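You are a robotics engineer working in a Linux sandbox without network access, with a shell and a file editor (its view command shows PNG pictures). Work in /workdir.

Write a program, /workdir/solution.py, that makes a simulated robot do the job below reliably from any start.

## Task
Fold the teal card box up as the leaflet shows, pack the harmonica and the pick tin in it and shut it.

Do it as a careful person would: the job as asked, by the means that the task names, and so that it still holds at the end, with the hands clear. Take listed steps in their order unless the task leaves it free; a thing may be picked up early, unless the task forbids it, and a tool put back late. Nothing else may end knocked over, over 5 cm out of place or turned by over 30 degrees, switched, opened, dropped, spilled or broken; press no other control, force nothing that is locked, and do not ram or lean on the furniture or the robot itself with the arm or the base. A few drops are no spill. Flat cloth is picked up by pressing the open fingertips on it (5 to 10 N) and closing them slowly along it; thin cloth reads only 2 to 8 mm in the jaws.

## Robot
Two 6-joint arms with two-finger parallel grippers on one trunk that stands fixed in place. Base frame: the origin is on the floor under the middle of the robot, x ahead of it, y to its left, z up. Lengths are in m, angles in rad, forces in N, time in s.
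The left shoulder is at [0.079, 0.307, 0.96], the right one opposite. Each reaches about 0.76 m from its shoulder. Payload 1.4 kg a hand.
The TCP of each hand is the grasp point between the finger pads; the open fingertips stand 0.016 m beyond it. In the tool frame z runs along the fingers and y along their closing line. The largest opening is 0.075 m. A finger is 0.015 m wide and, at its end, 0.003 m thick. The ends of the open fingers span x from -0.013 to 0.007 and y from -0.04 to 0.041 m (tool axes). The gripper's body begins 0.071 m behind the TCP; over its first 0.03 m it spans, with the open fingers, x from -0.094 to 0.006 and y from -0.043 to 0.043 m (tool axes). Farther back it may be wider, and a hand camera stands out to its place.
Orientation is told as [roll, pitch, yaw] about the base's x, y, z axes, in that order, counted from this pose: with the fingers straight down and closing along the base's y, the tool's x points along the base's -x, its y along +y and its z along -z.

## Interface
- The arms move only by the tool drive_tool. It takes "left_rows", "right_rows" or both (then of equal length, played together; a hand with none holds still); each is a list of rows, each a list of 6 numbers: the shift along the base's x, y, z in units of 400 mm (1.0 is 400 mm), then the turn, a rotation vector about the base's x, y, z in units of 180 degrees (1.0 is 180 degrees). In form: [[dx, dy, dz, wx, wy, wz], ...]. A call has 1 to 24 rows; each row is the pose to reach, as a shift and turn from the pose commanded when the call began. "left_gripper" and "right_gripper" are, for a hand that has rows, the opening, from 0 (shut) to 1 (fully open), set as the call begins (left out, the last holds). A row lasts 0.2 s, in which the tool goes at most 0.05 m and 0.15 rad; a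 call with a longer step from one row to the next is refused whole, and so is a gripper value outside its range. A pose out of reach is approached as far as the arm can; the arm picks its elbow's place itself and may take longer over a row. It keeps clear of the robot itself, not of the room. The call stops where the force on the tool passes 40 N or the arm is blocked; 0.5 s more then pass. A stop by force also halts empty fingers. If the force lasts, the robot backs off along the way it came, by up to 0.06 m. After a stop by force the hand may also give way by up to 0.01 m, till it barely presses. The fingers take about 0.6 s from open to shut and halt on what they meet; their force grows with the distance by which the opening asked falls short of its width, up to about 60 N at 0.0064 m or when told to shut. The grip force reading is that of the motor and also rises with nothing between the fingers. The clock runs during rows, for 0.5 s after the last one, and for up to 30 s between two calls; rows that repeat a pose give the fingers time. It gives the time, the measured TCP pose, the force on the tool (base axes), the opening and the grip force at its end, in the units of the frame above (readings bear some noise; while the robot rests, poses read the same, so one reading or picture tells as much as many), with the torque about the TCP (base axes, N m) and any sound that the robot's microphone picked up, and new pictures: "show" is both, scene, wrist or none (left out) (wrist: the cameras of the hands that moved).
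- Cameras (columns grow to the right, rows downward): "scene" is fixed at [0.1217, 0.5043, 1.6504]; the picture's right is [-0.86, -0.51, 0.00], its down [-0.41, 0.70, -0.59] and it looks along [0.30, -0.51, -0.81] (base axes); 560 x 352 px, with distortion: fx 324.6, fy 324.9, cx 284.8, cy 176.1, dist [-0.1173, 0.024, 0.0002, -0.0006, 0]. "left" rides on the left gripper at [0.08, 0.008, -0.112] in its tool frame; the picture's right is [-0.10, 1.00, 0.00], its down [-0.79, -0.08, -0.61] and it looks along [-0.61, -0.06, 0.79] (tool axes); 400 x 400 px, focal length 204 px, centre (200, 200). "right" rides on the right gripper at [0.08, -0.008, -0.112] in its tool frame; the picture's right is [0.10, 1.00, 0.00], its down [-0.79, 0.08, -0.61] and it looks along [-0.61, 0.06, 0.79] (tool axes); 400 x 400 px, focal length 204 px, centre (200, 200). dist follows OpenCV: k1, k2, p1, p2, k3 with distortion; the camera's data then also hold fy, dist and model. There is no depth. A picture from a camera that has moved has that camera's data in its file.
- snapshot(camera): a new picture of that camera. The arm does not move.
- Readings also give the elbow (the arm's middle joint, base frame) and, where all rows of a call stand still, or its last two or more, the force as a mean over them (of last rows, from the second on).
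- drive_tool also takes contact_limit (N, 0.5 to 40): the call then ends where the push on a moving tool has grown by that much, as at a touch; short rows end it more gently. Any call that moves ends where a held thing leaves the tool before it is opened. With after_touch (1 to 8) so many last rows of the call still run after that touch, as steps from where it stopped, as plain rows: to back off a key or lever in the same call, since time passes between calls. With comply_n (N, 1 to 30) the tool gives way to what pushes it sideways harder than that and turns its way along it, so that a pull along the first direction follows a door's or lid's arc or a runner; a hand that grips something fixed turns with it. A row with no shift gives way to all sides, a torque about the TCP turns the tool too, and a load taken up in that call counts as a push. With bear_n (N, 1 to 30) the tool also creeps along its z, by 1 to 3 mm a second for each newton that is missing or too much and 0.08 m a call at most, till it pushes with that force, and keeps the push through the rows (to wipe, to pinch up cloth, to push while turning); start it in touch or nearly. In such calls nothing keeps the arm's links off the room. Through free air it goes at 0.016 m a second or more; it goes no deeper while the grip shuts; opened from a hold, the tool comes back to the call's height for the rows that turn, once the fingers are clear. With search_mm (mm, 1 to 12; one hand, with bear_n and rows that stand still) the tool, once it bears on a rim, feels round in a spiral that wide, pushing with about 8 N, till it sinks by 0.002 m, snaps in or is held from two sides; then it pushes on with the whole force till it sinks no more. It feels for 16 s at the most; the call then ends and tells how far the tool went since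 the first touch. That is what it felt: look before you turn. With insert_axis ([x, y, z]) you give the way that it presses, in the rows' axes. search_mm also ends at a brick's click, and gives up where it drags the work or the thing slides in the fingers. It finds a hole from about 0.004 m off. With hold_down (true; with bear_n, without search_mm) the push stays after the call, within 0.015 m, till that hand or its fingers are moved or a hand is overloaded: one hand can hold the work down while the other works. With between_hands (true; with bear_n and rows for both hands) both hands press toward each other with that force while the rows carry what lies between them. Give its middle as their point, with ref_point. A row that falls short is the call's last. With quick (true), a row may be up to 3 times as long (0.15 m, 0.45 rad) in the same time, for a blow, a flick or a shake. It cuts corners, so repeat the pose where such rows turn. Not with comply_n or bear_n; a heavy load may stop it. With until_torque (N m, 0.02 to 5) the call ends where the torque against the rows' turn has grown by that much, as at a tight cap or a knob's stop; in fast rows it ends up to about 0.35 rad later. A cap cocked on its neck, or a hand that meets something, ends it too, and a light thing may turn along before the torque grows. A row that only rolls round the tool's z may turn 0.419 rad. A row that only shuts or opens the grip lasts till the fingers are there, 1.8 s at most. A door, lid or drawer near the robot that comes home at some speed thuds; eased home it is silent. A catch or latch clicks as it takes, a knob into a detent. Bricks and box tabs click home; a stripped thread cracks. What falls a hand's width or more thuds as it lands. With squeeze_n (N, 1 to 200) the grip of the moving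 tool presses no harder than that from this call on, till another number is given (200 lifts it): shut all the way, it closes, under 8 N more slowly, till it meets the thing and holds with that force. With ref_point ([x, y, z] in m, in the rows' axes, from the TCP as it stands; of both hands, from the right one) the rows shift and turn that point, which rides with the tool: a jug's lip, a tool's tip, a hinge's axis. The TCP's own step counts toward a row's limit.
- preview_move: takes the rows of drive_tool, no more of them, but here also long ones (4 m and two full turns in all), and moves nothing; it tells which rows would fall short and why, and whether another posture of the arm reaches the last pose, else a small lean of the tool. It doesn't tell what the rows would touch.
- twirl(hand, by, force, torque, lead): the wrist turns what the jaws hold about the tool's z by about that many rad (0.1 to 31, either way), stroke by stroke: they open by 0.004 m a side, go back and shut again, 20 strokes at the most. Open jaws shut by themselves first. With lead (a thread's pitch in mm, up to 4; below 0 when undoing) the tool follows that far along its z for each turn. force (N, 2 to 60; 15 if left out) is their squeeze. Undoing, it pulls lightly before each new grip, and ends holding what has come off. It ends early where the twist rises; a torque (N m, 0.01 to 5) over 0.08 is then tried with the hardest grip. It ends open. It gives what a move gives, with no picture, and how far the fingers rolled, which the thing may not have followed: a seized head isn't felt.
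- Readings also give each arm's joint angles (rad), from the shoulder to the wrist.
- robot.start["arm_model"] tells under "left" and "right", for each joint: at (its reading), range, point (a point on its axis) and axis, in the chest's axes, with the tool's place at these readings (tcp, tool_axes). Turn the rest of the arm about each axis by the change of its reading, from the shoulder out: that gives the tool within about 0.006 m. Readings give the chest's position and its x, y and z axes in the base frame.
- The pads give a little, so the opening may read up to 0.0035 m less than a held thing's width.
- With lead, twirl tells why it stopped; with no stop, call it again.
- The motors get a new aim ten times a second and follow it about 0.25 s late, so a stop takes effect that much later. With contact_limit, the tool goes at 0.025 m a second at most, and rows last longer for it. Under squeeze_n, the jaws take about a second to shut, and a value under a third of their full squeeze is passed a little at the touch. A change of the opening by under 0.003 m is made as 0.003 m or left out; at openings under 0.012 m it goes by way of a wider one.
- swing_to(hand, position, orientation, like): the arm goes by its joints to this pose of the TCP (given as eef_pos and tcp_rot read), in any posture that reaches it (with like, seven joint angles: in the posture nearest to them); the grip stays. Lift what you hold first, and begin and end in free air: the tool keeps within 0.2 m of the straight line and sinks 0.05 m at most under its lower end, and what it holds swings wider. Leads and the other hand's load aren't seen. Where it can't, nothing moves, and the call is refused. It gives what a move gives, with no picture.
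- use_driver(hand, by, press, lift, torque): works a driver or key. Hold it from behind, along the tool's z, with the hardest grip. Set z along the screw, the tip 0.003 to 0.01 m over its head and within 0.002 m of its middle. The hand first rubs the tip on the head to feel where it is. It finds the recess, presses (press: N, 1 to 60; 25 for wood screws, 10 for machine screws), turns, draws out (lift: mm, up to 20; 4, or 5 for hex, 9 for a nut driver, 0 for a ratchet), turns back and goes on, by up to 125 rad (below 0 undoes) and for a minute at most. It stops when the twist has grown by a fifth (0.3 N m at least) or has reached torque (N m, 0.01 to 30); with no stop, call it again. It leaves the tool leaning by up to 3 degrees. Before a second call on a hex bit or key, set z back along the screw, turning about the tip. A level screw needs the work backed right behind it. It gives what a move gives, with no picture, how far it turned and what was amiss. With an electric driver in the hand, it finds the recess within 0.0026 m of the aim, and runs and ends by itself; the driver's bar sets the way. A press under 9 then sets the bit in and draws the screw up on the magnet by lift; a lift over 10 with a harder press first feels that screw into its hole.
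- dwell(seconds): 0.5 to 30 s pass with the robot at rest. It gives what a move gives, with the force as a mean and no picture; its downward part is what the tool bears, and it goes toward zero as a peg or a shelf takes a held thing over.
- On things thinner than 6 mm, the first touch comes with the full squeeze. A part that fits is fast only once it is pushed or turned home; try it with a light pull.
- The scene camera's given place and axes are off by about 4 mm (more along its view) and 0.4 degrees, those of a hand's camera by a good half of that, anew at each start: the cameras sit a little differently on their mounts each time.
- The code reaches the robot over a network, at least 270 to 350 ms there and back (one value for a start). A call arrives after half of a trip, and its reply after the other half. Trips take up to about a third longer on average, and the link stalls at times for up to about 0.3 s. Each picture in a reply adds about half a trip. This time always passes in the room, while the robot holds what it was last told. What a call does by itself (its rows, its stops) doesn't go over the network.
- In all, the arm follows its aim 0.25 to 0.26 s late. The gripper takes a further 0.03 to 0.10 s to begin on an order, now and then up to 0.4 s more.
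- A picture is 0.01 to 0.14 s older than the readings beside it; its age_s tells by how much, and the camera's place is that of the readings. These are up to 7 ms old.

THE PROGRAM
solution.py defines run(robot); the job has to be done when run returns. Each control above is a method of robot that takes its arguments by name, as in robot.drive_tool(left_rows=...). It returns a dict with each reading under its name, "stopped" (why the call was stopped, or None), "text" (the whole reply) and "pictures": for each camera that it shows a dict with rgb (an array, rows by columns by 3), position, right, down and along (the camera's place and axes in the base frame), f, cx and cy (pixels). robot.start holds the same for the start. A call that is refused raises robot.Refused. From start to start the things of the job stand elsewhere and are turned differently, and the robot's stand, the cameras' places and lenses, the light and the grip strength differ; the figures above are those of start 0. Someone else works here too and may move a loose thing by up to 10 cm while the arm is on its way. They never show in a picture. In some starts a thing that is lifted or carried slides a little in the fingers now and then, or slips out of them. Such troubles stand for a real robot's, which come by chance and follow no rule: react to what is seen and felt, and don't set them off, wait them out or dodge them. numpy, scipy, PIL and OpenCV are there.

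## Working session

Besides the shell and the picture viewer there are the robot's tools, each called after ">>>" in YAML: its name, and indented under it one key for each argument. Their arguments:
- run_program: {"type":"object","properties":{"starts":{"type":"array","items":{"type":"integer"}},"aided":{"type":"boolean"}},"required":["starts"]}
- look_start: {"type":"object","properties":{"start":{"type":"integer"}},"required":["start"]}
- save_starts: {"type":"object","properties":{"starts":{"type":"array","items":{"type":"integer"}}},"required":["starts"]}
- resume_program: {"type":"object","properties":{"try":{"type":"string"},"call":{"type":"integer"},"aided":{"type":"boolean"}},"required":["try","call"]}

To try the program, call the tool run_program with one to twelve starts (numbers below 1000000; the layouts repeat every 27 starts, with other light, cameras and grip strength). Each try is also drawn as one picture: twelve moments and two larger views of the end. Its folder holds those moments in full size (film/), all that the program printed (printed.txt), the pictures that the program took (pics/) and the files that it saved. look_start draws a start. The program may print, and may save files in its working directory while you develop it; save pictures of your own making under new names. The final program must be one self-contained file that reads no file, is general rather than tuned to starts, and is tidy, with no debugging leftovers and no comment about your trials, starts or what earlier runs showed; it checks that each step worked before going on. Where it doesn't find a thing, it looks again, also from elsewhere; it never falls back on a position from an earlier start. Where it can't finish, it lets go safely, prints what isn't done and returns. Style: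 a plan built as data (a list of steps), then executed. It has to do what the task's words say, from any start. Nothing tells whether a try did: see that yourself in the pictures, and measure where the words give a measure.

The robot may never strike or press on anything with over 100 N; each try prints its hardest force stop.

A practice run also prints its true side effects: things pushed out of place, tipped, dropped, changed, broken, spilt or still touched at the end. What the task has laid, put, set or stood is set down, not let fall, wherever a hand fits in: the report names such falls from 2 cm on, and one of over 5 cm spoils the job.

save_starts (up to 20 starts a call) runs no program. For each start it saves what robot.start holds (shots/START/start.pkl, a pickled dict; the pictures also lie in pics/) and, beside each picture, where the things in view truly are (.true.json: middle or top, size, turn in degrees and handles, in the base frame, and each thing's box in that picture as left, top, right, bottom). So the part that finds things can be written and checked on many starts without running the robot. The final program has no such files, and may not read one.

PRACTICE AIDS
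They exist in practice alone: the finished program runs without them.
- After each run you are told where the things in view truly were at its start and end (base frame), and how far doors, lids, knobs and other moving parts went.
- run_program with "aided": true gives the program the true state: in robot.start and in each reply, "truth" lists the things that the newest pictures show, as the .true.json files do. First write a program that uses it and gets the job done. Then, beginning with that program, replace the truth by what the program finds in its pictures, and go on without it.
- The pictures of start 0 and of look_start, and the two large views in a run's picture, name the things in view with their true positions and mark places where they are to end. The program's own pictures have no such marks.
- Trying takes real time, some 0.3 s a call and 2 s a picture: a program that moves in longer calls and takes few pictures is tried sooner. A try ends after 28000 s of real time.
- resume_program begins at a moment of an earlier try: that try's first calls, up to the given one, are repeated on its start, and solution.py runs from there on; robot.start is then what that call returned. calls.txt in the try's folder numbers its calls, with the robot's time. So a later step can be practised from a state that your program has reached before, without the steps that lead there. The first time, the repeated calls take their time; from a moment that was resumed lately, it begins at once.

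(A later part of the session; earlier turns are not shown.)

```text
truly, at the start (base frame, m): teal card box middle [0.507, -0.113, 0.751], turned -114.0 degrees; harmonica middle [0.522, 0.142, 0.76], turned -154.0 degrees; teal card box inside top [0.509, -0.114, 0.753], turned -114.0 degrees; pick tin middle [0.545, -0.314, 0.759], turned -92.0 degrees; teal card box right front ear middle [0.386, -0.179, 0.751], turned to -0.0 degrees (shut 90.0, open 0.0); teal card box right side middle [0.461, -0.213, 0.751], turned to -0.0 degrees (shut 90.0, open 0.0); red plug middle [0.612, -0.491, 0.757], turned 90.0 degrees; red plug middle [0.612, -0.533, 0.757], turned 90.0 degrees; green plug middle [0.612, -0.574, 0.757], turned 90.0 degrees
truly, at the end (base frame, m): teal card box wall top middle [0.384, -0.087, 0.799], turned to 87.7 degrees (shut 90.0, open 0.0); teal card box front wall middle [0.384, -0.09, 0.775], turned to 89.4 degrees (shut 90.0, open 0.0); teal card box inner wall middle [0.384, -0.083, 0.776], turned to 91.5 degrees (shut 90.0, open 0.0); teal card box lid flap middle [0.384, -0.078, 0.775], turned to 84.9 degrees (shut 90.0, open 0.0); teal card box lid middle [0.384, -0.026, 0.796], turned to 94.7 degrees (shut 90.0, open 0.0); teal card box back wall middle [0.384, 0.025, 0.775], turned to 87.5 degrees (shut 90.0, open 0.0); teal card box right side middle [0.471, -0.033, 0.775], turned to 89.7 degrees (shut 90.0, open 0.0); teal card box left side middle [0.297, -0.033, 0.775], turned to 89.6 degrees (shut 90.0, open 0.0); orange t-shirt middle [0.734, 0.319, 0.784], its own corners (two of the hem, then the upper outer ends) [[0.814, 0.324, 0.751], [0.743, 0.311, 0.751], [0.681, 0.414, 0.751], [0.788, 0.258, 0.751]], the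 middle of its top edge [0.654, 0.331, 0.76], 17% lying open
truly, parts that move: teal card box right front ear turns from 90 (shut) to 0 (open) degrees: -0 at the start, -26.2 to 149 on the way, 89.6 at the end; teal card box right side turns from 90 (shut) to 0 (open) degrees: -0 at the start, -0.1 to 145.6 on the way, 89.7 at the end; teal card box left front ear turns from 90 (shut) to 0 (open) degrees: -0 at the start, -23.6 to 147.8 on the way, 89.6 at the end; teal card box inner wall turns from 90 (shut) to 0 (open) degrees: -0 at the start, -0 to 108.3 on the way, 91.5 at the end; teal card box left side turns from 90 (shut) to 0 (open) degrees: -0 at the start, -0 to 144.6 on the way, 89.6 at the end; teal card box wall top turns from 90 (shut) to 0 (open) degrees: -0 at the start, -0 to 97.9 on the way, 87.7 at the end; teal card box front wall turns from 90 (shut) to 0 (open) degrees: -0 at the start, -0 to 91.7 on the way, 89.4 at the end; teal card box left back ear turns from 90 (shut) to 0 (open) degrees: 0 at the start, -23.5 to 150.3 on the way, 89.4 at the end
The box is folded, packed and shut.

start 278: the program ran to its end; ended at 644 s after 304 calls; force stops 0; side effects: none; picture: runs/113_start278/film.png
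truly, at the start (base frame, m): teal card box middle [0.469, 0.039, 0.751], turned -118.0 degrees; harmonica middle [0.46, 0.297, 0.76], turned 103.0 degrees; teal card box inside top [0.471, 0.038, 0.753], turned -118.0 degrees; pick tin middle [0.468, -0.204, 0.759], turned -104.0 degrees; red plug middle [0.612, -0.433, 0.757], turned 90.0 degrees; green plug middle [0.612, -0.474, 0.757], turned 90.0 degrees; red plug middle [0.612, -0.391, 0.757], turned 90.0 degrees; green plug middle [0.612, -0.516, 0.757], turned 90.0 degrees
truly, at the end (base frame, m): teal card box wall top middle [0.389, -0.077, 0.799], turned to 85.1 degrees (shut 90.0, open 0.0); teal card box front wall middle [0.389, -0.081, 0.775], turned to 89.4 degrees (shut 90.0, open 0.0); teal card box inner wall middle [0.389, -0.074, 0.776], turned to 94.0 degrees (shut 90.0, open 0.0); teal card box lid flap middle [0.389, -0.069, 0.777], turned to 85.8 degrees (shut 90.0, open 0.0); teal card box lid middle [0.388, -0.017, 0.797], turned to 93.9 degrees (shut 90.0, open 0.0); teal card box back wall middle [0.388, 0.034, 0.775], turned to 87.4 degrees (shut 90.0, open 0.0); teal card box right side middle [0.475, -0.023, 0.775], turned to 89.5 degrees (shut 90.0, open 0.0); teal card box left side middle [0.302, -0.024, 0.775], turned to 89.5 degrees (shut 90.0, open 0.0); red plug middle [0.612, -0.391, 0.757], turned 90.0 degrees; box leaflet middle [0.837, -0.075, 0.883], turned -101.0 degrees; red plug middle [0.612, -0.433, 0.757], turned 90.0 degrees
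truly, parts that move: teal card box left front ear turns from 90 (shut) to 0 (open) degrees: -0 at the start, -14.7 to 147.4 on the way, 89.6 at the end; teal card box inner wall turns from 90 (shut) to 0 (open) degrees: -0 at the start, -0 to 110.1 on the way, 94 at the end; teal card box wall top turns from 90 (shut) to 0 (open) degrees: -0 at the start, -0 to 96.7 on the way, 85.1 at the end; teal card box front wall turns from 90 (shut) to 0 (open) degrees: -0 at the start, -0 to 92.4 on the way, 89.4 at the end; teal card box left side turns from 90 (shut) to 0 (open) degrees: -0 at the start, -0 to 141.6 on the way, 89.5 at the end; teal card box left back ear turns from 90 (shut) to 0 (open) degrees: 0 at the start, -14.7 to 150.4 on the way, 89.4 at the end; teal card box right front ear turns from 90 (shut) to 0 (open) degrees: -0 at the start, -22.4 to 148.9 on the way, 89.6 at the end; teal card box back wall turns from 90 (shut) to 0 (open) degrees: -0 at the start, -0.3 to 90.5 on the way, 87.4 at the end
The box is folded, packed and shut.

start 281: the program ran to its end; ended at 661 s after 312 calls; force stops 1, the hardest at 40 N; side effects: none; picture: runs/113_start281/film.png
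truly, at the start (base frame, m): teal card box middle [0.505, 0.017, 0.751], turned -152.0 degrees; harmonica middle [0.491, 0.293, 0.76], turned -26.0 degrees; teal card box inside top [0.506, 0.015, 0.753], turned -152.0 degrees; pick tin middle [0.475, -0.259, 0.759], turned -88.0 degrees; red plug middle [0.612, -0.441, 0.757], turned 90.0 degrees; red plug middle [0.612, -0.483, 0.757], turned 90.0 degrees; green plug middle [0.612, -0.524, 0.757], turned 90.0 degrees; teal card box right lid wing middle [0.492, -0.169, 0.751], turned to 0.0 degrees (shut 90.0, open 0.0); teal card box right back ear middle [0.446, -0.106, 0.751], turned to 0.0 degrees (shut 90.0, open 0.0); teal card box inner wall middle [0.441, 0.134, 0.751], turned to -0.0 degrees (shut 90.0, open 0.0)
truly, at the end (base frame, m): teal card box middle [0.39, -0.022, 0.751], turned -1.0 degrees; teal card box wall top middle [0.39, -0.076, 0.799], turned to 87.5 degrees (shut 90.0, open 0.0); teal card box front wall middle [0.39, -0.079, 0.775], turned to 89.4 degrees (shut 90.0, open 0.0); teal card box lid flap middle [0.39, -0.067, 0.777], turned to 85.8 degrees (shut 90.0, open 0.0); teal card box inner wall middle [0.39, -0.072, 0.776], turned to 91.6 degrees (shut 90.0, open 0.0); teal card box lid middle [0.391, -0.015, 0.797], turned to 93.8 degrees (shut 90.0, open 0.0); teal card box back wall middle [0.391, 0.036, 0.775], turned to 87.4 degrees (shut 90.0, open 0.0); teal card box right side middle [0.477, -0.023, 0.775], turned to 89.4 degrees (shut 90.0, open 0.0); teal card box left side middle [0.304, -0.021, 0.775], turned to 89.4 degrees (shut 90.0, open 0.0); orange t-shirt middle [0.735, 0.369, 0.784], its own corners (two of the hem, then the upper outer ends) [[0.814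, 0.373, 0.751], [0.744, 0.361, 0.751], [0.681, 0.464, 0.751], [0.788, 0.307, 0.751]], the middle of its top edge [0.654, 0.381, 0.76], 17% lying open; red plug middle [0.612, -0.441, 0.757], turned 90.0 degrees
truly, parts that move: teal card box right lid wing turns from 90 (shut) to 0 (open) degrees: 0 at the start, -0.1 to 172 on the way, 93.1 at the end; teal card box right back ear turns from 90 (shut) to 0 (open) degrees: 0 at the start, -24.9 to 149.4 on the way, 89.4 at the end; teal card box inner wall turns from 90 (shut) to 0 (open) degrees: -0 at the start, -0 to 107.2 on the way, 91.6 at the end; teal card box wall top turns from 90 (shut) to 0 (open) degrees: -0 at the start, -0 to 98.6 on the way, 87.5 at the end; teal card box front wall turns from 90 (shut) to 0 (open) degrees: -0 at the start, -0.1 to 92.5 on the way, 89.4 at the end; teal card box right front ear turns from 90 (shut) to 0 (open) degrees: -0 at the start, -24.9 to 144.8 on the way, 89.6 at the end; teal card box left front ear turns from 90 (shut) to 0 (open) degrees: -0 at the start, -17.2 to 147.7 on the way, 89.6 at the end; teal card box right side turns from 90 (shut) to 0 (open) degrees: -0 at the start, -0.1 to 145.1 on the way, 89.4 at the end
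The box is folded, packed and shut.

start 284: the program ran to its end; ended at 637 s after 306 calls; force stops 0; side effects: none; picture: runs/113_start284/film.png
truly, at the start (base frame, m): teal card box middle [0.443, -0.025, 0.751], turned -62.0 degrees; harmonica middle [0.378, 0.299, 0.76], turned 38.0 degrees; teal card box inside top [0.444, -0.024, 0.753], turned -62.0 degrees; pick tin middle [0.388, -0.229, 0.759], turned -90.0 degrees; teal card box inner wall middle [0.325, -0.087, 0.751], turned to -0.0 degrees (shut 90.0, open 0.0); teal card box wall top middle [0.348, -0.075, 0.751], turned to -0.0 degrees (shut 90.0, open 0.0); teal card box front wall middle [0.372, -0.063, 0.751], turned to -0.0 degrees (shut 90.0, open 0.0); teal card box right front ear middle [0.421, -0.161, 0.751], turned to -0.0 degrees (shut 90.0, open 0.0); teal card box left front ear middle [0.318, 0.034, 0.751], turned to -0.0 degrees (shut 90.0, open 0.0); teal card box right side middle [0.494, -0.122, 0.751], turned to -0.0 degrees (shut 90.0, open 0.0); teal card box left side middle [0.391, 0.072, 0.751], turned to -0.0 degrees (shut 90.0, open 0.0); teal card box back wall middle [0.514, 0.012, 0.751], turned to -0.0 degrees (shut 90.0, open 0.0); teal card box right back ear middle [0.565, -0.085, 0.751], turned to 0.0 degrees (shut 90.0, open 0.0); teal card box left back ear middle [0.462, 0.109, 0.751], turned to 0.0 degrees (shut 90.0, open 0.0); teal card box lid middle [0.58, 0.048, 0.751], turned to -0.0 degrees (shut 90.0, open 0.0); teal card box right lid wing middle [0.629, -0.039, 0.751], turned to 0.0 degrees (shut 90.0, open 0.0)
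truly, at the end (base frame, m): teal card box wall top middle [0.38, -0.082, 0.799], turned to 84.2 degrees (shut 90.0, open 0.0); teal card box front wall middle [0.38, -0.085, 0.775], turned to 89.4 degrees (shut 90.0, open 0.0); teal card box inner wall middle [0.38, -0.078, 0.776], turned to 94.9 degrees (shut 90.0, open 0.0); teal card box lid flap middle [0.38, -0.074, 0.777], turned to 85.8 degrees (shut 90.0, open 0.0); teal card box lid middle [0.382, -0.021, 0.797], turned to 93.8 degrees (shut 90.0, open 0.0); teal card box back wall middle [0.383, 0.029, 0.775], turned to 87.4 degrees (shut 90.0, open 0.0); teal card box right side middle [0.468, -0.031, 0.775], turned to 89.4 degrees (shut 90.0, open 0.0); teal card box left lid wing middle [0.301, -0.021, 0.78], turned to 93.2 degrees (shut 90.0, open 0.0); teal card box left side middle [0.295, -0.026, 0.775], turned to 89.4 degrees (shut 90.0, open 0.0); box leaflet middle [0.819, 0.004, 0.883], turned -86.0 degrees; orange t-shirt middle [0.634, 0.419, 0.784], its own corners (two of the hem, then the upper outer ends) [[0.714, 0.424, 0.751], [0.643, 0.411, 0.751], [0.581, 0.514, 0.751], [0.688, 0.358, 0.751]], the middle of its top edge [0.554, 0.431, 0.76], 17% lying open; red patch lead middle [0.642, -0.412, 0.753]
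truly, parts that move: teal card box inner wall turns from 90 (shut) to 0 (open) degrees: -0 at the start, -0 to 108.8 on the way, 94.9 at the end; teal card box wall top turns from 90 (shut) to 0 (open) degrees: -0 at the start, -0.1 to 87 on the way, 84.2 at the end; teal card box front wall turns from 90 (shut) to 0 (open) degrees: -0 at the start, -0 to 92 on the way, 89.4 at the end; teal card box right front ear turns from 90 (shut) to 0 (open) degrees: -0 at the start, -23.9 to 148.8 on the way, 89.6 at the end; teal card box left front ear turns from 90 (shut) to 0 (open) degrees: -0 at the start, -24.4 to 145.7 on the way, 89.6 at the end; teal card box right side turns from 90 (shut) to 0 (open) degrees: -0 at the start, -0 to 144.8 on the way, 89.4 at the end; teal card box left side turns from 90 (shut) to 0 (open) degrees: -0 at the start, -0 to 144.9 on the way, 89.4 at the end; teal card box back wall turns from 90 (shut) to 0 (open) degrees: -0 at the start, -0.6 to 90.5 on the way, 87.4 at the end
The box is folded, packed and shut.

start 285: the program ran to its end; ended at 670 s after 307 calls; force stops 0; side effects: none; picture: runs/113_start285/film.png
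truly, at the start (base frame, m): teal card box middle [0.483, -0.065, 0.751], turned -66.0 degrees; harmonica middle [0.505, 0.283, 0.76], turned 7.0 degrees; teal card box inside top [0.484, -0.064, 0.753], turned -66.0 degrees; pick tin middle [0.502, -0.263, 0.759], turned -94.0 degrees; teal card box right front ear middle [0.452, -0.199, 0.751], turned to -0.0 degrees (shut 90.0, open 0.0); red plug middle [0.612, -0.483, 0.757], turned 90.0 degrees; red plug middle [0.612, -0.441, 0.757], turned 90.0 degrees; green plug middle [0.612, -0.524, 0.757], turned 90.0 degrees
truly, at the end (base frame, m): teal card box wall top middle [0.401, -0.082, 0.799], turned to 88.1 degrees (shut 90.0, open 0.0); teal card box front wall middle [0.401, -0.085, 0.775], turned to 89.4 degrees (shut 90.0, open 0.0); teal card box inner wall middle [0.401, -0.078, 0.776], turned to 91.0 degrees (shut 90.0, open 0.0); teal card box lid flap middle [0.401, -0.074, 0.775], turned to 84.8 degrees (shut 90.0, open 0.0); teal card box lid middle [0.403, -0.022, 0.796], turned to 94.8 degrees (shut 90.0, open 0.0); teal card box back wall middle [0.404, 0.029, 0.775], turned to 87.5 degrees (shut 90.0, open 0.0); teal card box right side middle [0.489, -0.031, 0.775], turned to 89.7 degrees (shut 90.0, open 0.0); teal card box left side middle [0.316, -0.026, 0.775], turned to 89.6 degrees (shut 90.0, open 0.0); box leaflet middle [0.856, -0.082, 0.883], turned -104.0 degrees; orange t-shirt middle [0.734, 0.369, 0.784], its own corners (two of the hem, then the upper outer ends) [[0.814, 0.374, 0.751], [0.743, 0.361, 0.751], [0.681, 0.464, 0.751], [0.788, 0.308, 0.751]], the middle of its top edge [0.654, 0.381, 0.76], 17% lying open; red plug middle [0.612, -0.441, 0.757], turned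 90.0 degrees
truly, parts that move: teal card box right front ear turns from 90 (shut) to 0 (open) degrees: -0 at the start, -32.6 to 148.6 on the way, 89.6 at the end; teal card box left back ear turns from 90 (shut) to 0 (open) degrees: 0 at the start, -20.4 to 149.5 on the way, 89.4 at the end; teal card box left side turns from 90 (shut) to 0 (open) degrees: -0 at the start, -0 to 143.5 on the way, 89.6 at the end; teal card box left front ear turns from 90 (shut) to 0 (open) degrees: -0 at the start, -20.4 to 145 on the way, 89.6 at the end; teal card box left lid wing turns from 90 (shut) to 0 (open) degrees: 0 at the start, 0 to 172 on the way, 92.6 at the end; teal card box back wall turns from 90 (shut) to 0 (open) degrees: -0 at the start, -0.8 to 90.5 on the way, 87.5 at the end; teal card box lid turns from 90 (shut) to 0 (open) degrees: -0 at the start, -1.2 to 94.8 on the way, 94.8 at the end; teal card box front wall turns from 90 (shut) to 0 (open) degrees: -0 at the start, -0 to 91.2 on the way, 89.4 at the end
The box is folded, packed and shut.

start 287: the program ran to its end; ended at 637 s after 298 calls; force stops 0; side effects: none; picture: runs/113_start287/film.png
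truly, at the start (base frame, m): teal card box middle [0.425, 0.056, 0.751], turned -95.0 degrees; harmonica middle [0.44, 0.288, 0.76], turned 178.0 degrees; teal card box inside top [0.427, 0.056, 0.753], turned -95.0 degrees; pick tin middle [0.453, -0.138, 0.759], turned -65.0 degrees; teal card box left front ear middle [0.353, 0.173, 0.751], turned to -0.0 degrees (shut 90.0, open 0.0); teal card box left side middle [0.435, 0.166, 0.751], turned to -0.0 degrees (shut 90.0, open 0.0); teal card box wall top middle [0.318, 0.066, 0.751], turned to -0.0 degrees (shut 90.0, open 0.0); teal card box inner wall middle [0.292, 0.068, 0.751], turned to -0.0 degrees (shut 90.0, open 0.0); teal card box front wall middle [0.345, 0.063, 0.751], turned to -0.0 degrees (shut 90.0, open 0.0); teal card box left back ear middle [0.514, 0.159, 0.751], turned to 0.0 degrees (shut 90.0, open 0.0); green plug middle [0.562, -0.424, 0.757], turned 90.0 degrees; green plug middle [0.562, -0.466, 0.757], turned 90.0 degrees; red plug middle [0.562, -0.383, 0.757], turned 90.0 degrees; red plug middle [0.562, -0.341, 0.757], turned 90.0 degrees; teal card box back wall middle [0.505, 0.049, 0.751], turned to -0.0 degrees (shut 90.0, open 0.0); teal card box right front ear middle [0.334, -0.046, 0.751], turned to -0.0 degrees (shut 90.0, open 0.0)
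truly, at the end (base frame, m): teal card box middle [0.392, -0.016, 0.751], turned 0.0 degrees; teal card box wall top middle [0.392, -0.07, 0.799], turned to 87.5 degrees (shut 90.0, open 0.0); teal card box front wall middle [0.392, -0.073, 0.775], turned to 89.4 degrees (shut 90.0, open 0.0); teal card box inner wall middle [0.392, -0.066, 0.776], turned to 91.6 degrees (shut 90.0, open 0.0); teal card box lid flap middle [0.392, -0.062, 0.776], turned to 85.3 degrees (shut 90.0, open 0.0); teal card box lid middle [0.392, -0.009, 0.797], turned to 94.3 degrees (shut 90.0, open 0.0); teal card box back wall middle [0.391, 0.041, 0.775], turned to 87.4 degrees (shut 90.0, open 0.0); teal card box right side middle [0.478, -0.016, 0.775], turned to 89.6 degrees (shut 90.0, open 0.0); teal card box left side middle [0.305, -0.017, 0.775], turned to 89.6 degrees (shut 90.0, open 0.0); red plug middle [0.562, -0.341, 0.757], turned 90.0 degrees; box leaflet middle [0.798, 0.057, 0.883], turned -76.0 degrees; red patch lead middle [0.691, -0.362, 0.753]
truly, parts that move: teal card box left front ear turns from 90 (shut) to 0 (open) degrees: -0 at the start, -24.6 to 148.7 on the way, 89.6 at the end; teal card box left side turns from 90 (shut) to 0 (open) degrees: -0 at the start, -0 to 145 on the way, 89.6 at the end; teal card box wall top turns from 90 (shut) to 0 (open) degrees: -0 at the start, -0 to 97.4 on the way, 87.5 at the end; teal card box inner wall turns from 90 (shut) to 0 (open) degrees: -0 at the start, -0 to 108.6 on the way, 91.6 at the end; teal card box front wall turns from 90 (shut) to 0 (open) degrees: -0 at the start, -0 to 92.1 on the way, 89.4 at the end; teal card box left back ear turns from 90 (shut) to 0 (open) degrees: 0 at the start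, -24.6 to 150 on the way, 89.4 at the end; teal card box back wall turns from 90 (shut) to 0 (open) degrees: -0 at the start, -0.9 to 90.5 on the way, 87.4 at the end; teal card box right front ear turns from 90 (shut) to 0 (open) degrees: -0 at the start, -22.5 to 148.5 on the way, 89.6 at the end
The box is folded, packed and shut.

start 291: the program ran to its end; ended at 720 s after 343 calls; force stops 0; side effects: none; picture: runs/113_start291/film.png
truly, at the start (base frame, m): teal card box middle [0.447, 0.012, 0.751], turned 129.0 degrees; harmonica middle [0.423, 0.273, 0.76], turned 93.0 degrees; teal card box inside top [0.445, 0.011, 0.753], turned 129.0 degrees; pick tin middle [0.436, -0.249, 0.759], turned -126.0 degrees; teal card box right side middle [0.377, 0.097, 0.751], turned to -0.0 degrees (shut 90.0, open 0.0); teal card box right front ear middle [0.442, 0.149, 0.751], turned to -0.0 degrees (shut 90.0, open 0.0); teal card box right back ear middle [0.316, 0.047, 0.751], turned to 0.0 degrees (shut 90.0, open 0.0); teal card box front wall middle [0.509, 0.062, 0.751], turned to -0.0 degrees (shut 90.0, open 0.0); teal card box wall top middle [0.53, 0.079, 0.751], turned to -0.0 degrees (shut 90.0, open 0.0); teal card box right lid wing middle [0.262, -0.011, 0.751], turned to 0.0 degrees (shut 90.0, open 0.0); teal card box inner wall middle [0.551, 0.096, 0.751], turned to -0.0 degrees (shut 90.0, open 0.0); teal card box back wall middle [0.384, -0.039, 0.751], turned to -0.0 degrees (shut 90.0, open 0.0); red plug middle [0.512, -0.441, 0.757], turned 90.0 degrees; red plug middle [0.512, -0.483, 0.757], turned 90.0 degrees; green plug middle [0.512, -0.524, 0.757], turned 90.0 degrees; teal card box lid middle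 [0.326, -0.086, 0.751], turned to -0.0 degrees (shut 90.0, open 0.0)
truly, at the end (base frame, m): teal card box wall top middle [0.386, -0.072, 0.799], turned to 88.2 degrees (shut 90.0, open 0.0); teal card box front wall middle [0.386, -0.075, 0.775], turned to 89.4 degrees (shut 90.0, open 0.0); teal card box lid flap middle [0.387, -0.064, 0.777], turned to 85.7 degrees (shut 90.0, open 0.0); teal card box inner wall middle [0.386, -0.068, 0.776], turned to 90.9 degrees (shut 90.0, open 0.0); teal card box lid middle [0.387, -0.011, 0.797], turned to 93.9 degrees (shut 90.0, open 0.0); teal card box back wall middle [0.387, 0.039, 0.775], turned to 87.4 degrees (shut 90.0, open 0.0); teal card box right side middle [0.473, -0.019, 0.775], turned to 89.6 degrees (shut 90.0, open 0.0); teal card box left side middle [0.3, -0.018, 0.775], turned to 89.5 degrees (shut 90.0, open 0.0); box leaflet middle [0.761, -0.068, 0.883], turned -104.0 degrees; orange t-shirt middle [0.635, 0.369, 0.784], its own corners (two of the hem, then the upper outer ends) [[0.714, 0.373, 0.751], [0.644, 0.361, 0.751], [0.581, 0.464, 0.751], [0.688, 0.307, 0.751]], the middle of its top edge [0.554, 0.381, 0.76], 17% lying open
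truly, parts that move: teal card box right side turns from 90 (shut) to 0 (open) degrees: -0 at the start, -0.1 to 145.7 on the way, 89.6 at the end; teal card box right front ear turns from 90 (shut) to 0 (open) degrees: -0 at the start, -26.4 to 144.2 on the way, 89.6 at the end; teal card box right back ear turns from 90 (shut) to 0 (open) degrees: 0 at the start, -26.4 to 150.6 on the way, 89.4 at the end; teal card box front wall turns from 90 (shut) to 0 (open) degrees: -0 at the start, -0.1 to 92.2 on the way, 89.4 at the end; teal card box wall top turns from 90 (shut) to 0 (open) degrees: -0 at the start, -0.1 to 98.5 on the way, 88.2 at the end; teal card box right lid wing turns from 90 (shut) to 0 (open) degrees: 0 at the start, -0.1 to 172 on the way, 92.9 at the end; teal card box inner wall turns from 90 (shut) to 0 (open) degrees: -0 at the start, -0 to 109.8 on the way, 90.9 at the end; teal card box back wall turns from 90 (shut) to 0 (open) degrees: -0 at the start, -0.8 to 90.5 on the way, 87.4 at the end
clear the harmonica away: the fingers missed the harmonica
The box is folded, packed and shut.

start 292: the program ran to its end; ended at 677 s after 312 calls; force stops 0; side effects: none; picture: runs/113_start292/film.png
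truly, at the start (base frame, m): teal card box middle [0.404, -0.121, 0.751], turned -29.0 degrees; harmonica middle [0.455, 0.21, 0.76], turned 77.0 degrees; teal card box inside top [0.405, -0.119, 0.753], turned -29.0 degrees; pick tin middle [0.474, -0.316, 0.759], turned -78.0 degrees; teal card box inner wall middle [0.34, -0.238, 0.751], turned to -0.0 degrees (shut 90.0, open 0.0); teal card box wall top middle [0.353, -0.215, 0.751], turned to -0.0 degrees (shut 90.0, open 0.0); teal card box front wall middle [0.366, -0.191, 0.751], turned to -0.0 degrees (shut 90.0, open 0.0); red plug middle [0.562, -0.491, 0.757], turned 90.0 degrees; red plug middle [0.562, -0.533, 0.757], turned 90.0 degrees; teal card box right front ear middle [0.461, -0.246, 0.751], turned to -0.0 degrees (shut 90.0, open 0.0); green plug middle [0.562, -0.574, 0.757], turned 90.0 degrees; teal card box left front ear middle [0.268, -0.14, 0.751], turned to -0.0 degrees (shut 90.0, open 0.0); green plug middle [0.562, -0.616, 0.757], turned 90.0 degrees; teal card box left lid wing middle [0.393, 0.065, 0.751], turned to 0.0 degrees (shut 90.0, open 0.0); orange t-shirt middle [0.685, 0.319, 0.784], its own corners (two of the hem, then the upper outer ends) [[0.764, 0.323, 0.751], [0.694, 0.311, 0.751], [0.631, 0.414, 0.751], [0.738, 0.257, 0.751]], the middle of its top edge [0.604, 0.331, 0.76], 17% lying open
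truly, at the end (base frame, m): teal card box wall top middle [0.397, -0.079, 0.799], turned to 87.3 degrees (shut 90.0, open 0.0); teal card box front wall middle [0.397, -0.082, 0.775], turned to 89.4 degrees (shut 90.0, open 0.0); teal card box inner wall middle [0.397, -0.075, 0.776], turned to 91.8 degrees (shut 90.0, open 0.0); teal card box lid flap middle [0.397, -0.071, 0.776], turned to 85.4 degrees (shut 90.0, open 0.0); teal card box lid middle [0.398, -0.018, 0.797], turned to 94.3 degrees (shut 90.0, open 0.0); teal card box back wall middle [0.398, 0.032, 0.775], turned to 87.4 degrees (shut 90.0, open 0.0); teal card box right side middle [0.484, -0.026, 0.775], turned to 89.5 degrees (shut 90.0, open 0.0); teal card box left side middle [0.311, -0.024, 0.775], turned to 89.5 degrees (shut 90.0, open 0.0); orange t-shirt middle [0.685, 0.319, 0.784], its own corners (two of the hem, then the upper outer ends) [[0.764, 0.323, 0.751], [0.694, 0.311, 0.751], [0.631, 0.414, 0.751], [0.738, 0.257, 0.751]], the middle of its top edge [0.604, 0.331, 0.76], 17% lying open; box leaflet middle [0.865, 0.007, 0.883], turned -96.0 degrees
truly, parts that move: teal card box inner wall turns from 90 (shut) to 0 (open) degrees: -0 at the start, -0 to 107.9 on the way, 91.8 at the end; teal card box wall top turns from 90 (shut) to 0 (open) degrees: -0 at the start, -0 to 97.6 on the way, 87.3 at the end; teal card box front wall turns from 90 (shut) to 0 (open) degrees: -0 at the start, -0.1 to 92 on the way, 89.4 at the end; teal card box right front ear turns from 90 (shut) to 0 (open) degrees: -0 at the start, -21 to 148.5 on the way, 89.6 at the end; teal card box left front ear turns from 90 (shut) to 0 (open) degrees: -0 at the start, -26.1 to 149 on the way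, 89.6 at the end; teal card box left lid wing turns from 90 (shut) to 0 (open) degrees: 0 at the start, -0.1 to 172 on the way, 92.9 at the end; teal card box lid flap turns from 90 (shut) to 0 (open) degrees: 0 at the start, 0 to 115.1 on the way, 85.4 at the end; teal card box lid turns from 90 (shut) to 0 (open) degrees: -0 at the start, -1.2 to 94.3 on the way, 94.3 at the end
The box is folded, packed and shut.

start 295: the program ran to its end; ended at 295 s after 178 calls; force stops 0; side effects: none; picture: runs/113_start295/film.png
truly, at the start (base frame, m): teal card box middle [0.503, 0.124, 0.751], turned -54.0 degrees; harmonica middle [0.54, 0.378, 0.76], turned -34.0 degrees; teal card box inside top [0.504, 0.125, 0.753], turned -54.0 degrees; pick tin middle [0.543, -0.181, 0.759], turned -54.0 degrees; green plug middle [0.612, -0.424, 0.757], turned 90.0 degrees; green plug middle [0.612, -0.466, 0.757], turned 90.0 degrees; red plug middle [0.612, -0.383, 0.757], turned 90.0 degrees; red plug middle [0.612, -0.341, 0.757], turned 90.0 degrees; teal card box left side middle [0.438, 0.213, 0.751], turned to -0.0 degrees (shut 90.0, open 0.0); teal card box left back ear middle [0.503, 0.26, 0.751], turned to 0.0 degrees (shut 90.0, open 0.0); teal card box left front ear middle [0.371, 0.165, 0.751], turned to -0.0 degrees (shut 90.0, open 0.0)
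truly, at the end (base frame, m): teal card box middle [0.503, 0.124, 0.752], turned -54.0 degrees; harmonica middle [0.54, 0.378, 0.76], turned -34.0 degrees; teal card box inside top [0.504, 0.125, 0.753], turned -54.0 degrees; pick tin middle [0.543, -0.181, 0.759], turned -54.0 degrees; teal card box inner wall middle [0.394, 0.046, 0.752], turned to 0.1 degrees (shut 90.0, open 0.0); teal card box right front ear middle [0.5, -0.014, 0.752], turned to 0.0 degrees (shut 90.0, open 0.0); teal card box wall top middle [0.416, 0.061, 0.752], turned to -0.1 degrees (shut 90.0, open 0.0); teal card box front wall middle [0.437, 0.077, 0.752], turned to 0.0 degrees (shut 90.0, open 0.0); teal card box left side middle [0.438, 0.213, 0.752], turned to 0.0 degrees (shut 90.0, open 0.0); teal card box left front ear middle [0.371, 0.165, 0.752], turned to 0.0 degrees (shut 90.0, open 0.0); teal card box left back ear middle [0.503, 0.26, 0.752], turned to -0.0 degrees (shut 90.0, open 0.0); teal card box right side middle [0.567, 0.035, 0.752], turned to 0.0 degrees (shut 90.0, open 0.0); teal card box left lid wing middle [0.573, 0.296, 0.752], turned to -0.0 degrees (shut 90.0, open 0.0); teal card box right back ear middle [0.632, 0.081, 0.752], turned to -0.0 degrees (shut 90.0, open 0.0); teal card box back wall middle [0.568, 0.171, 0.752], turned to -0.0 degrees (shut 90.0, open 0.0); teal card box lid middle [0.628, 0.215, 0.752], turned to 0.0 degrees (shut 90.0, open 0.0)
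truly, parts that move: teal card box left side turns from 90 (shut) to 0 (open) degrees: -0 at the start, -0 to -0 on the way, 0 at the end; teal card box left back ear turns from 90 (shut) to 0 (open) degrees: 0 at the start, 0 to 0 on the way, -0 at the end; teal card box left front ear turns from 90 (shut) to 0 (open) degrees: -0 at the start, -0 to -0 on the way, 0 at the end; teal card box front wall turns from 90 (shut) to 0 (open) degrees: -0 at the start, -0 to -0 on the way, 0 at the end; teal card box wall top turns from 90 (shut) to 0 (open) degrees: -0 at the start, -0.1 to -0 on the way, -0.1 at the end; teal card box inner wall turns from 90 (shut) to 0 (open) degrees: -0 at the start, -0 to 0.1 on the way, 0.1 at the end; teal card box back wall turns from 90 (shut) to 0 (open) degrees: -0 at the start, -0 to -0 on the way, -0 at the end; teal card box left lid wing turns from 90 (shut) to 0 (open) degrees: 0 at the start, 0 to 0 on the way, -0 at the end
find the harmonica: the harmonica is not to be seen
find the harmonica: the harmonica is not to be seen
find the harmonica: the harmonica is not to be seen
find the harmonica: the harmonica is not to be seen
find the harmonica: the harmonica is not to be seen
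Not done: find the harmonica; find the pick tin; clear the harmonica away; clear the pick tin away; lay the blank in place; fold the left side up; fold the right side up; fold the ears in; start the front wall; fold the wall top over; lock the inner wall; fold the back wall up; fold the left wing; fold the right wing; fold the lid flap; pack the harmonica; pack the pick tin; turn the box; shut the lid
```

```bash
cd /workdir; ls; ls v; ls runs | tail -30; cmp solution.py v/final_112.py && echo same; wc -l v/p[1-6]_*.py
```

```text
__pycache__
pics
runs
shots
solution.py
start0
v
w
L
S
T
bak1
bak2
crop.py
dev.py
e1.py
fin.py
final_103.py
final_112.py
g1.py
g2.py
h1.py
h2.py
h3.py
h4.py
h5.py
h6.py
h6_0.0.pkl
h6_1.0.pkl
h6a.txt
h7.py
lid.py
m.png
m1.png
mk
off.py
p1_arms.py
p2_card.py
p3_sight.py
p4_job.py
p5_steps.py
p6_plan.py
pm.py
spotfeat.pkl
spotmaps.pkl
spots.pkl
t1.py
t10.py
t11.py
t12.py
t13.py
t14.py
t15.py
t16.py
t17.py
t2.py
t3.py
t4.py
t5.py
t6.py
t7.py
t7b.py
t8.py
t9.py
z1.py
111_start225
111_start227
111_start230
111_start234
111_start237
111_start240
112_start244
112_start246
112_start248
112_start250
112_start253
112_start255
112_start256
112_start259
112_start262
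112_start263
112_start266
112_start269
113_start270
113_start272
113_start274
113_start276
113_start278
113_start281
113_start284
113_start285
113_start287
113_start291
113_start292
113_start295
same
  302 v/p1_arms.py
  108 v/p2_card.py
  316 v/p3_sight.py
  225 v/p4_job.py
  616 v/p5_steps.py
   86 v/p6_plan.py
 1653 total
```

```bash
cd /workdir; ls runs/113_start295 runs/113_start295/pics; cat runs/113_start295/printed.txt; cat runs/113_start295/calls.txt | head -60
```

```text
runs/113_start295:
calls.txt
film
film.png
pics
printed.txt
solution.py

runs/113_start295/pics:
000_left.json
000_left.png
000_right.json
000_right.png
000_scene.json
000_scene.png
004_left.json
004_left.png
005_right.json
005_right.png
007_scene.json
007_scene.png
011_left.json
011_left.png
013_left.json
013_left.png
015_left.json
015_left.png
018_left.json
018_left.png
020_left.json
020_left.png
022_left.json
022_left.png
026_right.json
026_right.png
028_right.json
028_right.png
031_right.json
031_right.png
033_right.json
033_right.png
035_right.json
035_right.png
038_right.json
038_right.png
040_scene.json
040_scene.png
047_left.json
047_left.png
048_right.json
048_right.png
053_left.json
053_left.png
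055_left.json
055_left.png
058_left.json
058_left.png
061_left.json
061_left.png
063_left.json
063_left.png
068_right.json
068_right.png
071_right.json
071_right.png
073_right.json
073_right.png
076_right.json
076_right.png
078_right.json
078_right.png
087_left.json
087_left.png
089_left.json
089_left.png
092_left.json
092_left.png
094_left.json
094_left.png
096_left.json
096_left.png
101_right.json
101_right.png
104_right.json
104_right.png
106_right.json
106_right.png
108_right.json
108_right.png
111_right.json
111_right.png
119_left.json
119_left.png
121_left.json
121_left.png
124_left.json
124_left.png
126_left.json
126_left.png
128_left.json
128_left.png
133_right.json
133_right.png
135_right.json
135_right.png
137_right.json
137_right.png
140_right.json
140_right.png
142_right.json
142_right.png
150_left.json
150_left.png
152_left.json
152_left.png
154_left.json
154_left.png
157_left.json
157_left.png
159_left.json
159_left.png
163_right.json
163_right.png
166_right.json
166_right.png
168_right.json
168_right.png
170_right.json
170_right.png
172_right.json
172_right.png
180_left.json
180_left.png
182_left.json
182_left.png
185_left.json
185_left.png
187_left.json
187_left.png
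189_left.json
189_left.png
193_right.json
193_right.png
196_right.json
196_right.png
198_right.json
198_right.png
200_right.json
200_right.png
202_right.json
202_right.png
find the harmonica: the harmonica is not to be seen
find the harmonica: the harmonica is not to be seen
find the harmonica: the harmonica is not to be seen
find the harmonica: the harmonica is not to be seen
find the harmonica: the harmonica is not to be seen
Not done: find the harmonica; find the pick tin; clear the harmonica away; clear the pick tin away; lay the blank in place; fold the left side up; fold the right side up; fold the ears in; start the front wall; fold the wall top over; lock the inner wall; fold the back wall up; fold the left wing; fold the right wing; fold the lid flap; pack the harmonica; pack the pick tin; turn the box; shut the lid
1 1.6 s swing_to
2 3.0 s swing_to
3 4.6 s drive_tool
4 4.9 s snapshot
5 5.4 s snapshot
6 5.8 s snapshot
7 10.0 s swing_to
8 11.3 s swing_to
9 11.6 s snapshot
10 13.1 s swing_to
11 13.4 s snapshot
12 14.9 s swing_to
13 15.2 s snapshot
14 16.8 s swing_to
15 17.1 s snapshot
16 18.4 s swing_to
17 18.7 s snapshot
18 20.6 s swing_to
19 20.9 s snapshot
20 22.6 s swing_to
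21 24.1 s swing_to
22 24.4 s snapshot
23 26.0 s swing_to
24 26.3 s snapshot
25 27.7 s swing_to
26 28.0 s snapshot
27 29.6 s swing_to
28 29.9 s snapshot
29 31.3 s swing_to
30 31.6 s snapshot
31 33.4 s swing_to
32 33.7 s snapshot
33 35.5 s swing_to
34 35.8 s snapshot
35 55.3 s drive_tool
36 57.9 s drive_tool
37 59.7 s drive_tool
38 68.5 s drive_tool
39 68.8 s snapshot
40 69.3 s snapshot
41 73.1 s drive_tool
42 74.1 s drive_tool
43 75.5 s swing_to
44 75.8 s snapshot
45 78.9 s swing_to
46 79.2 s snapshot
47 82.4 s swing_to
48 82.7 s snapshot
49 86.3 s swing_to
50 86.6 s snapshot
51 89.5 s swing_to
52 89.8 s snapshot
53 94.0 s drive_tool
54 95.0 s drive_tool
55 96.2 s swing_to
56 96.5 s snapshot
57 99.5 s swing_to
58 99.8 s snapshot
59 102.9 s swing_to
60 103.2 s snapshot
```

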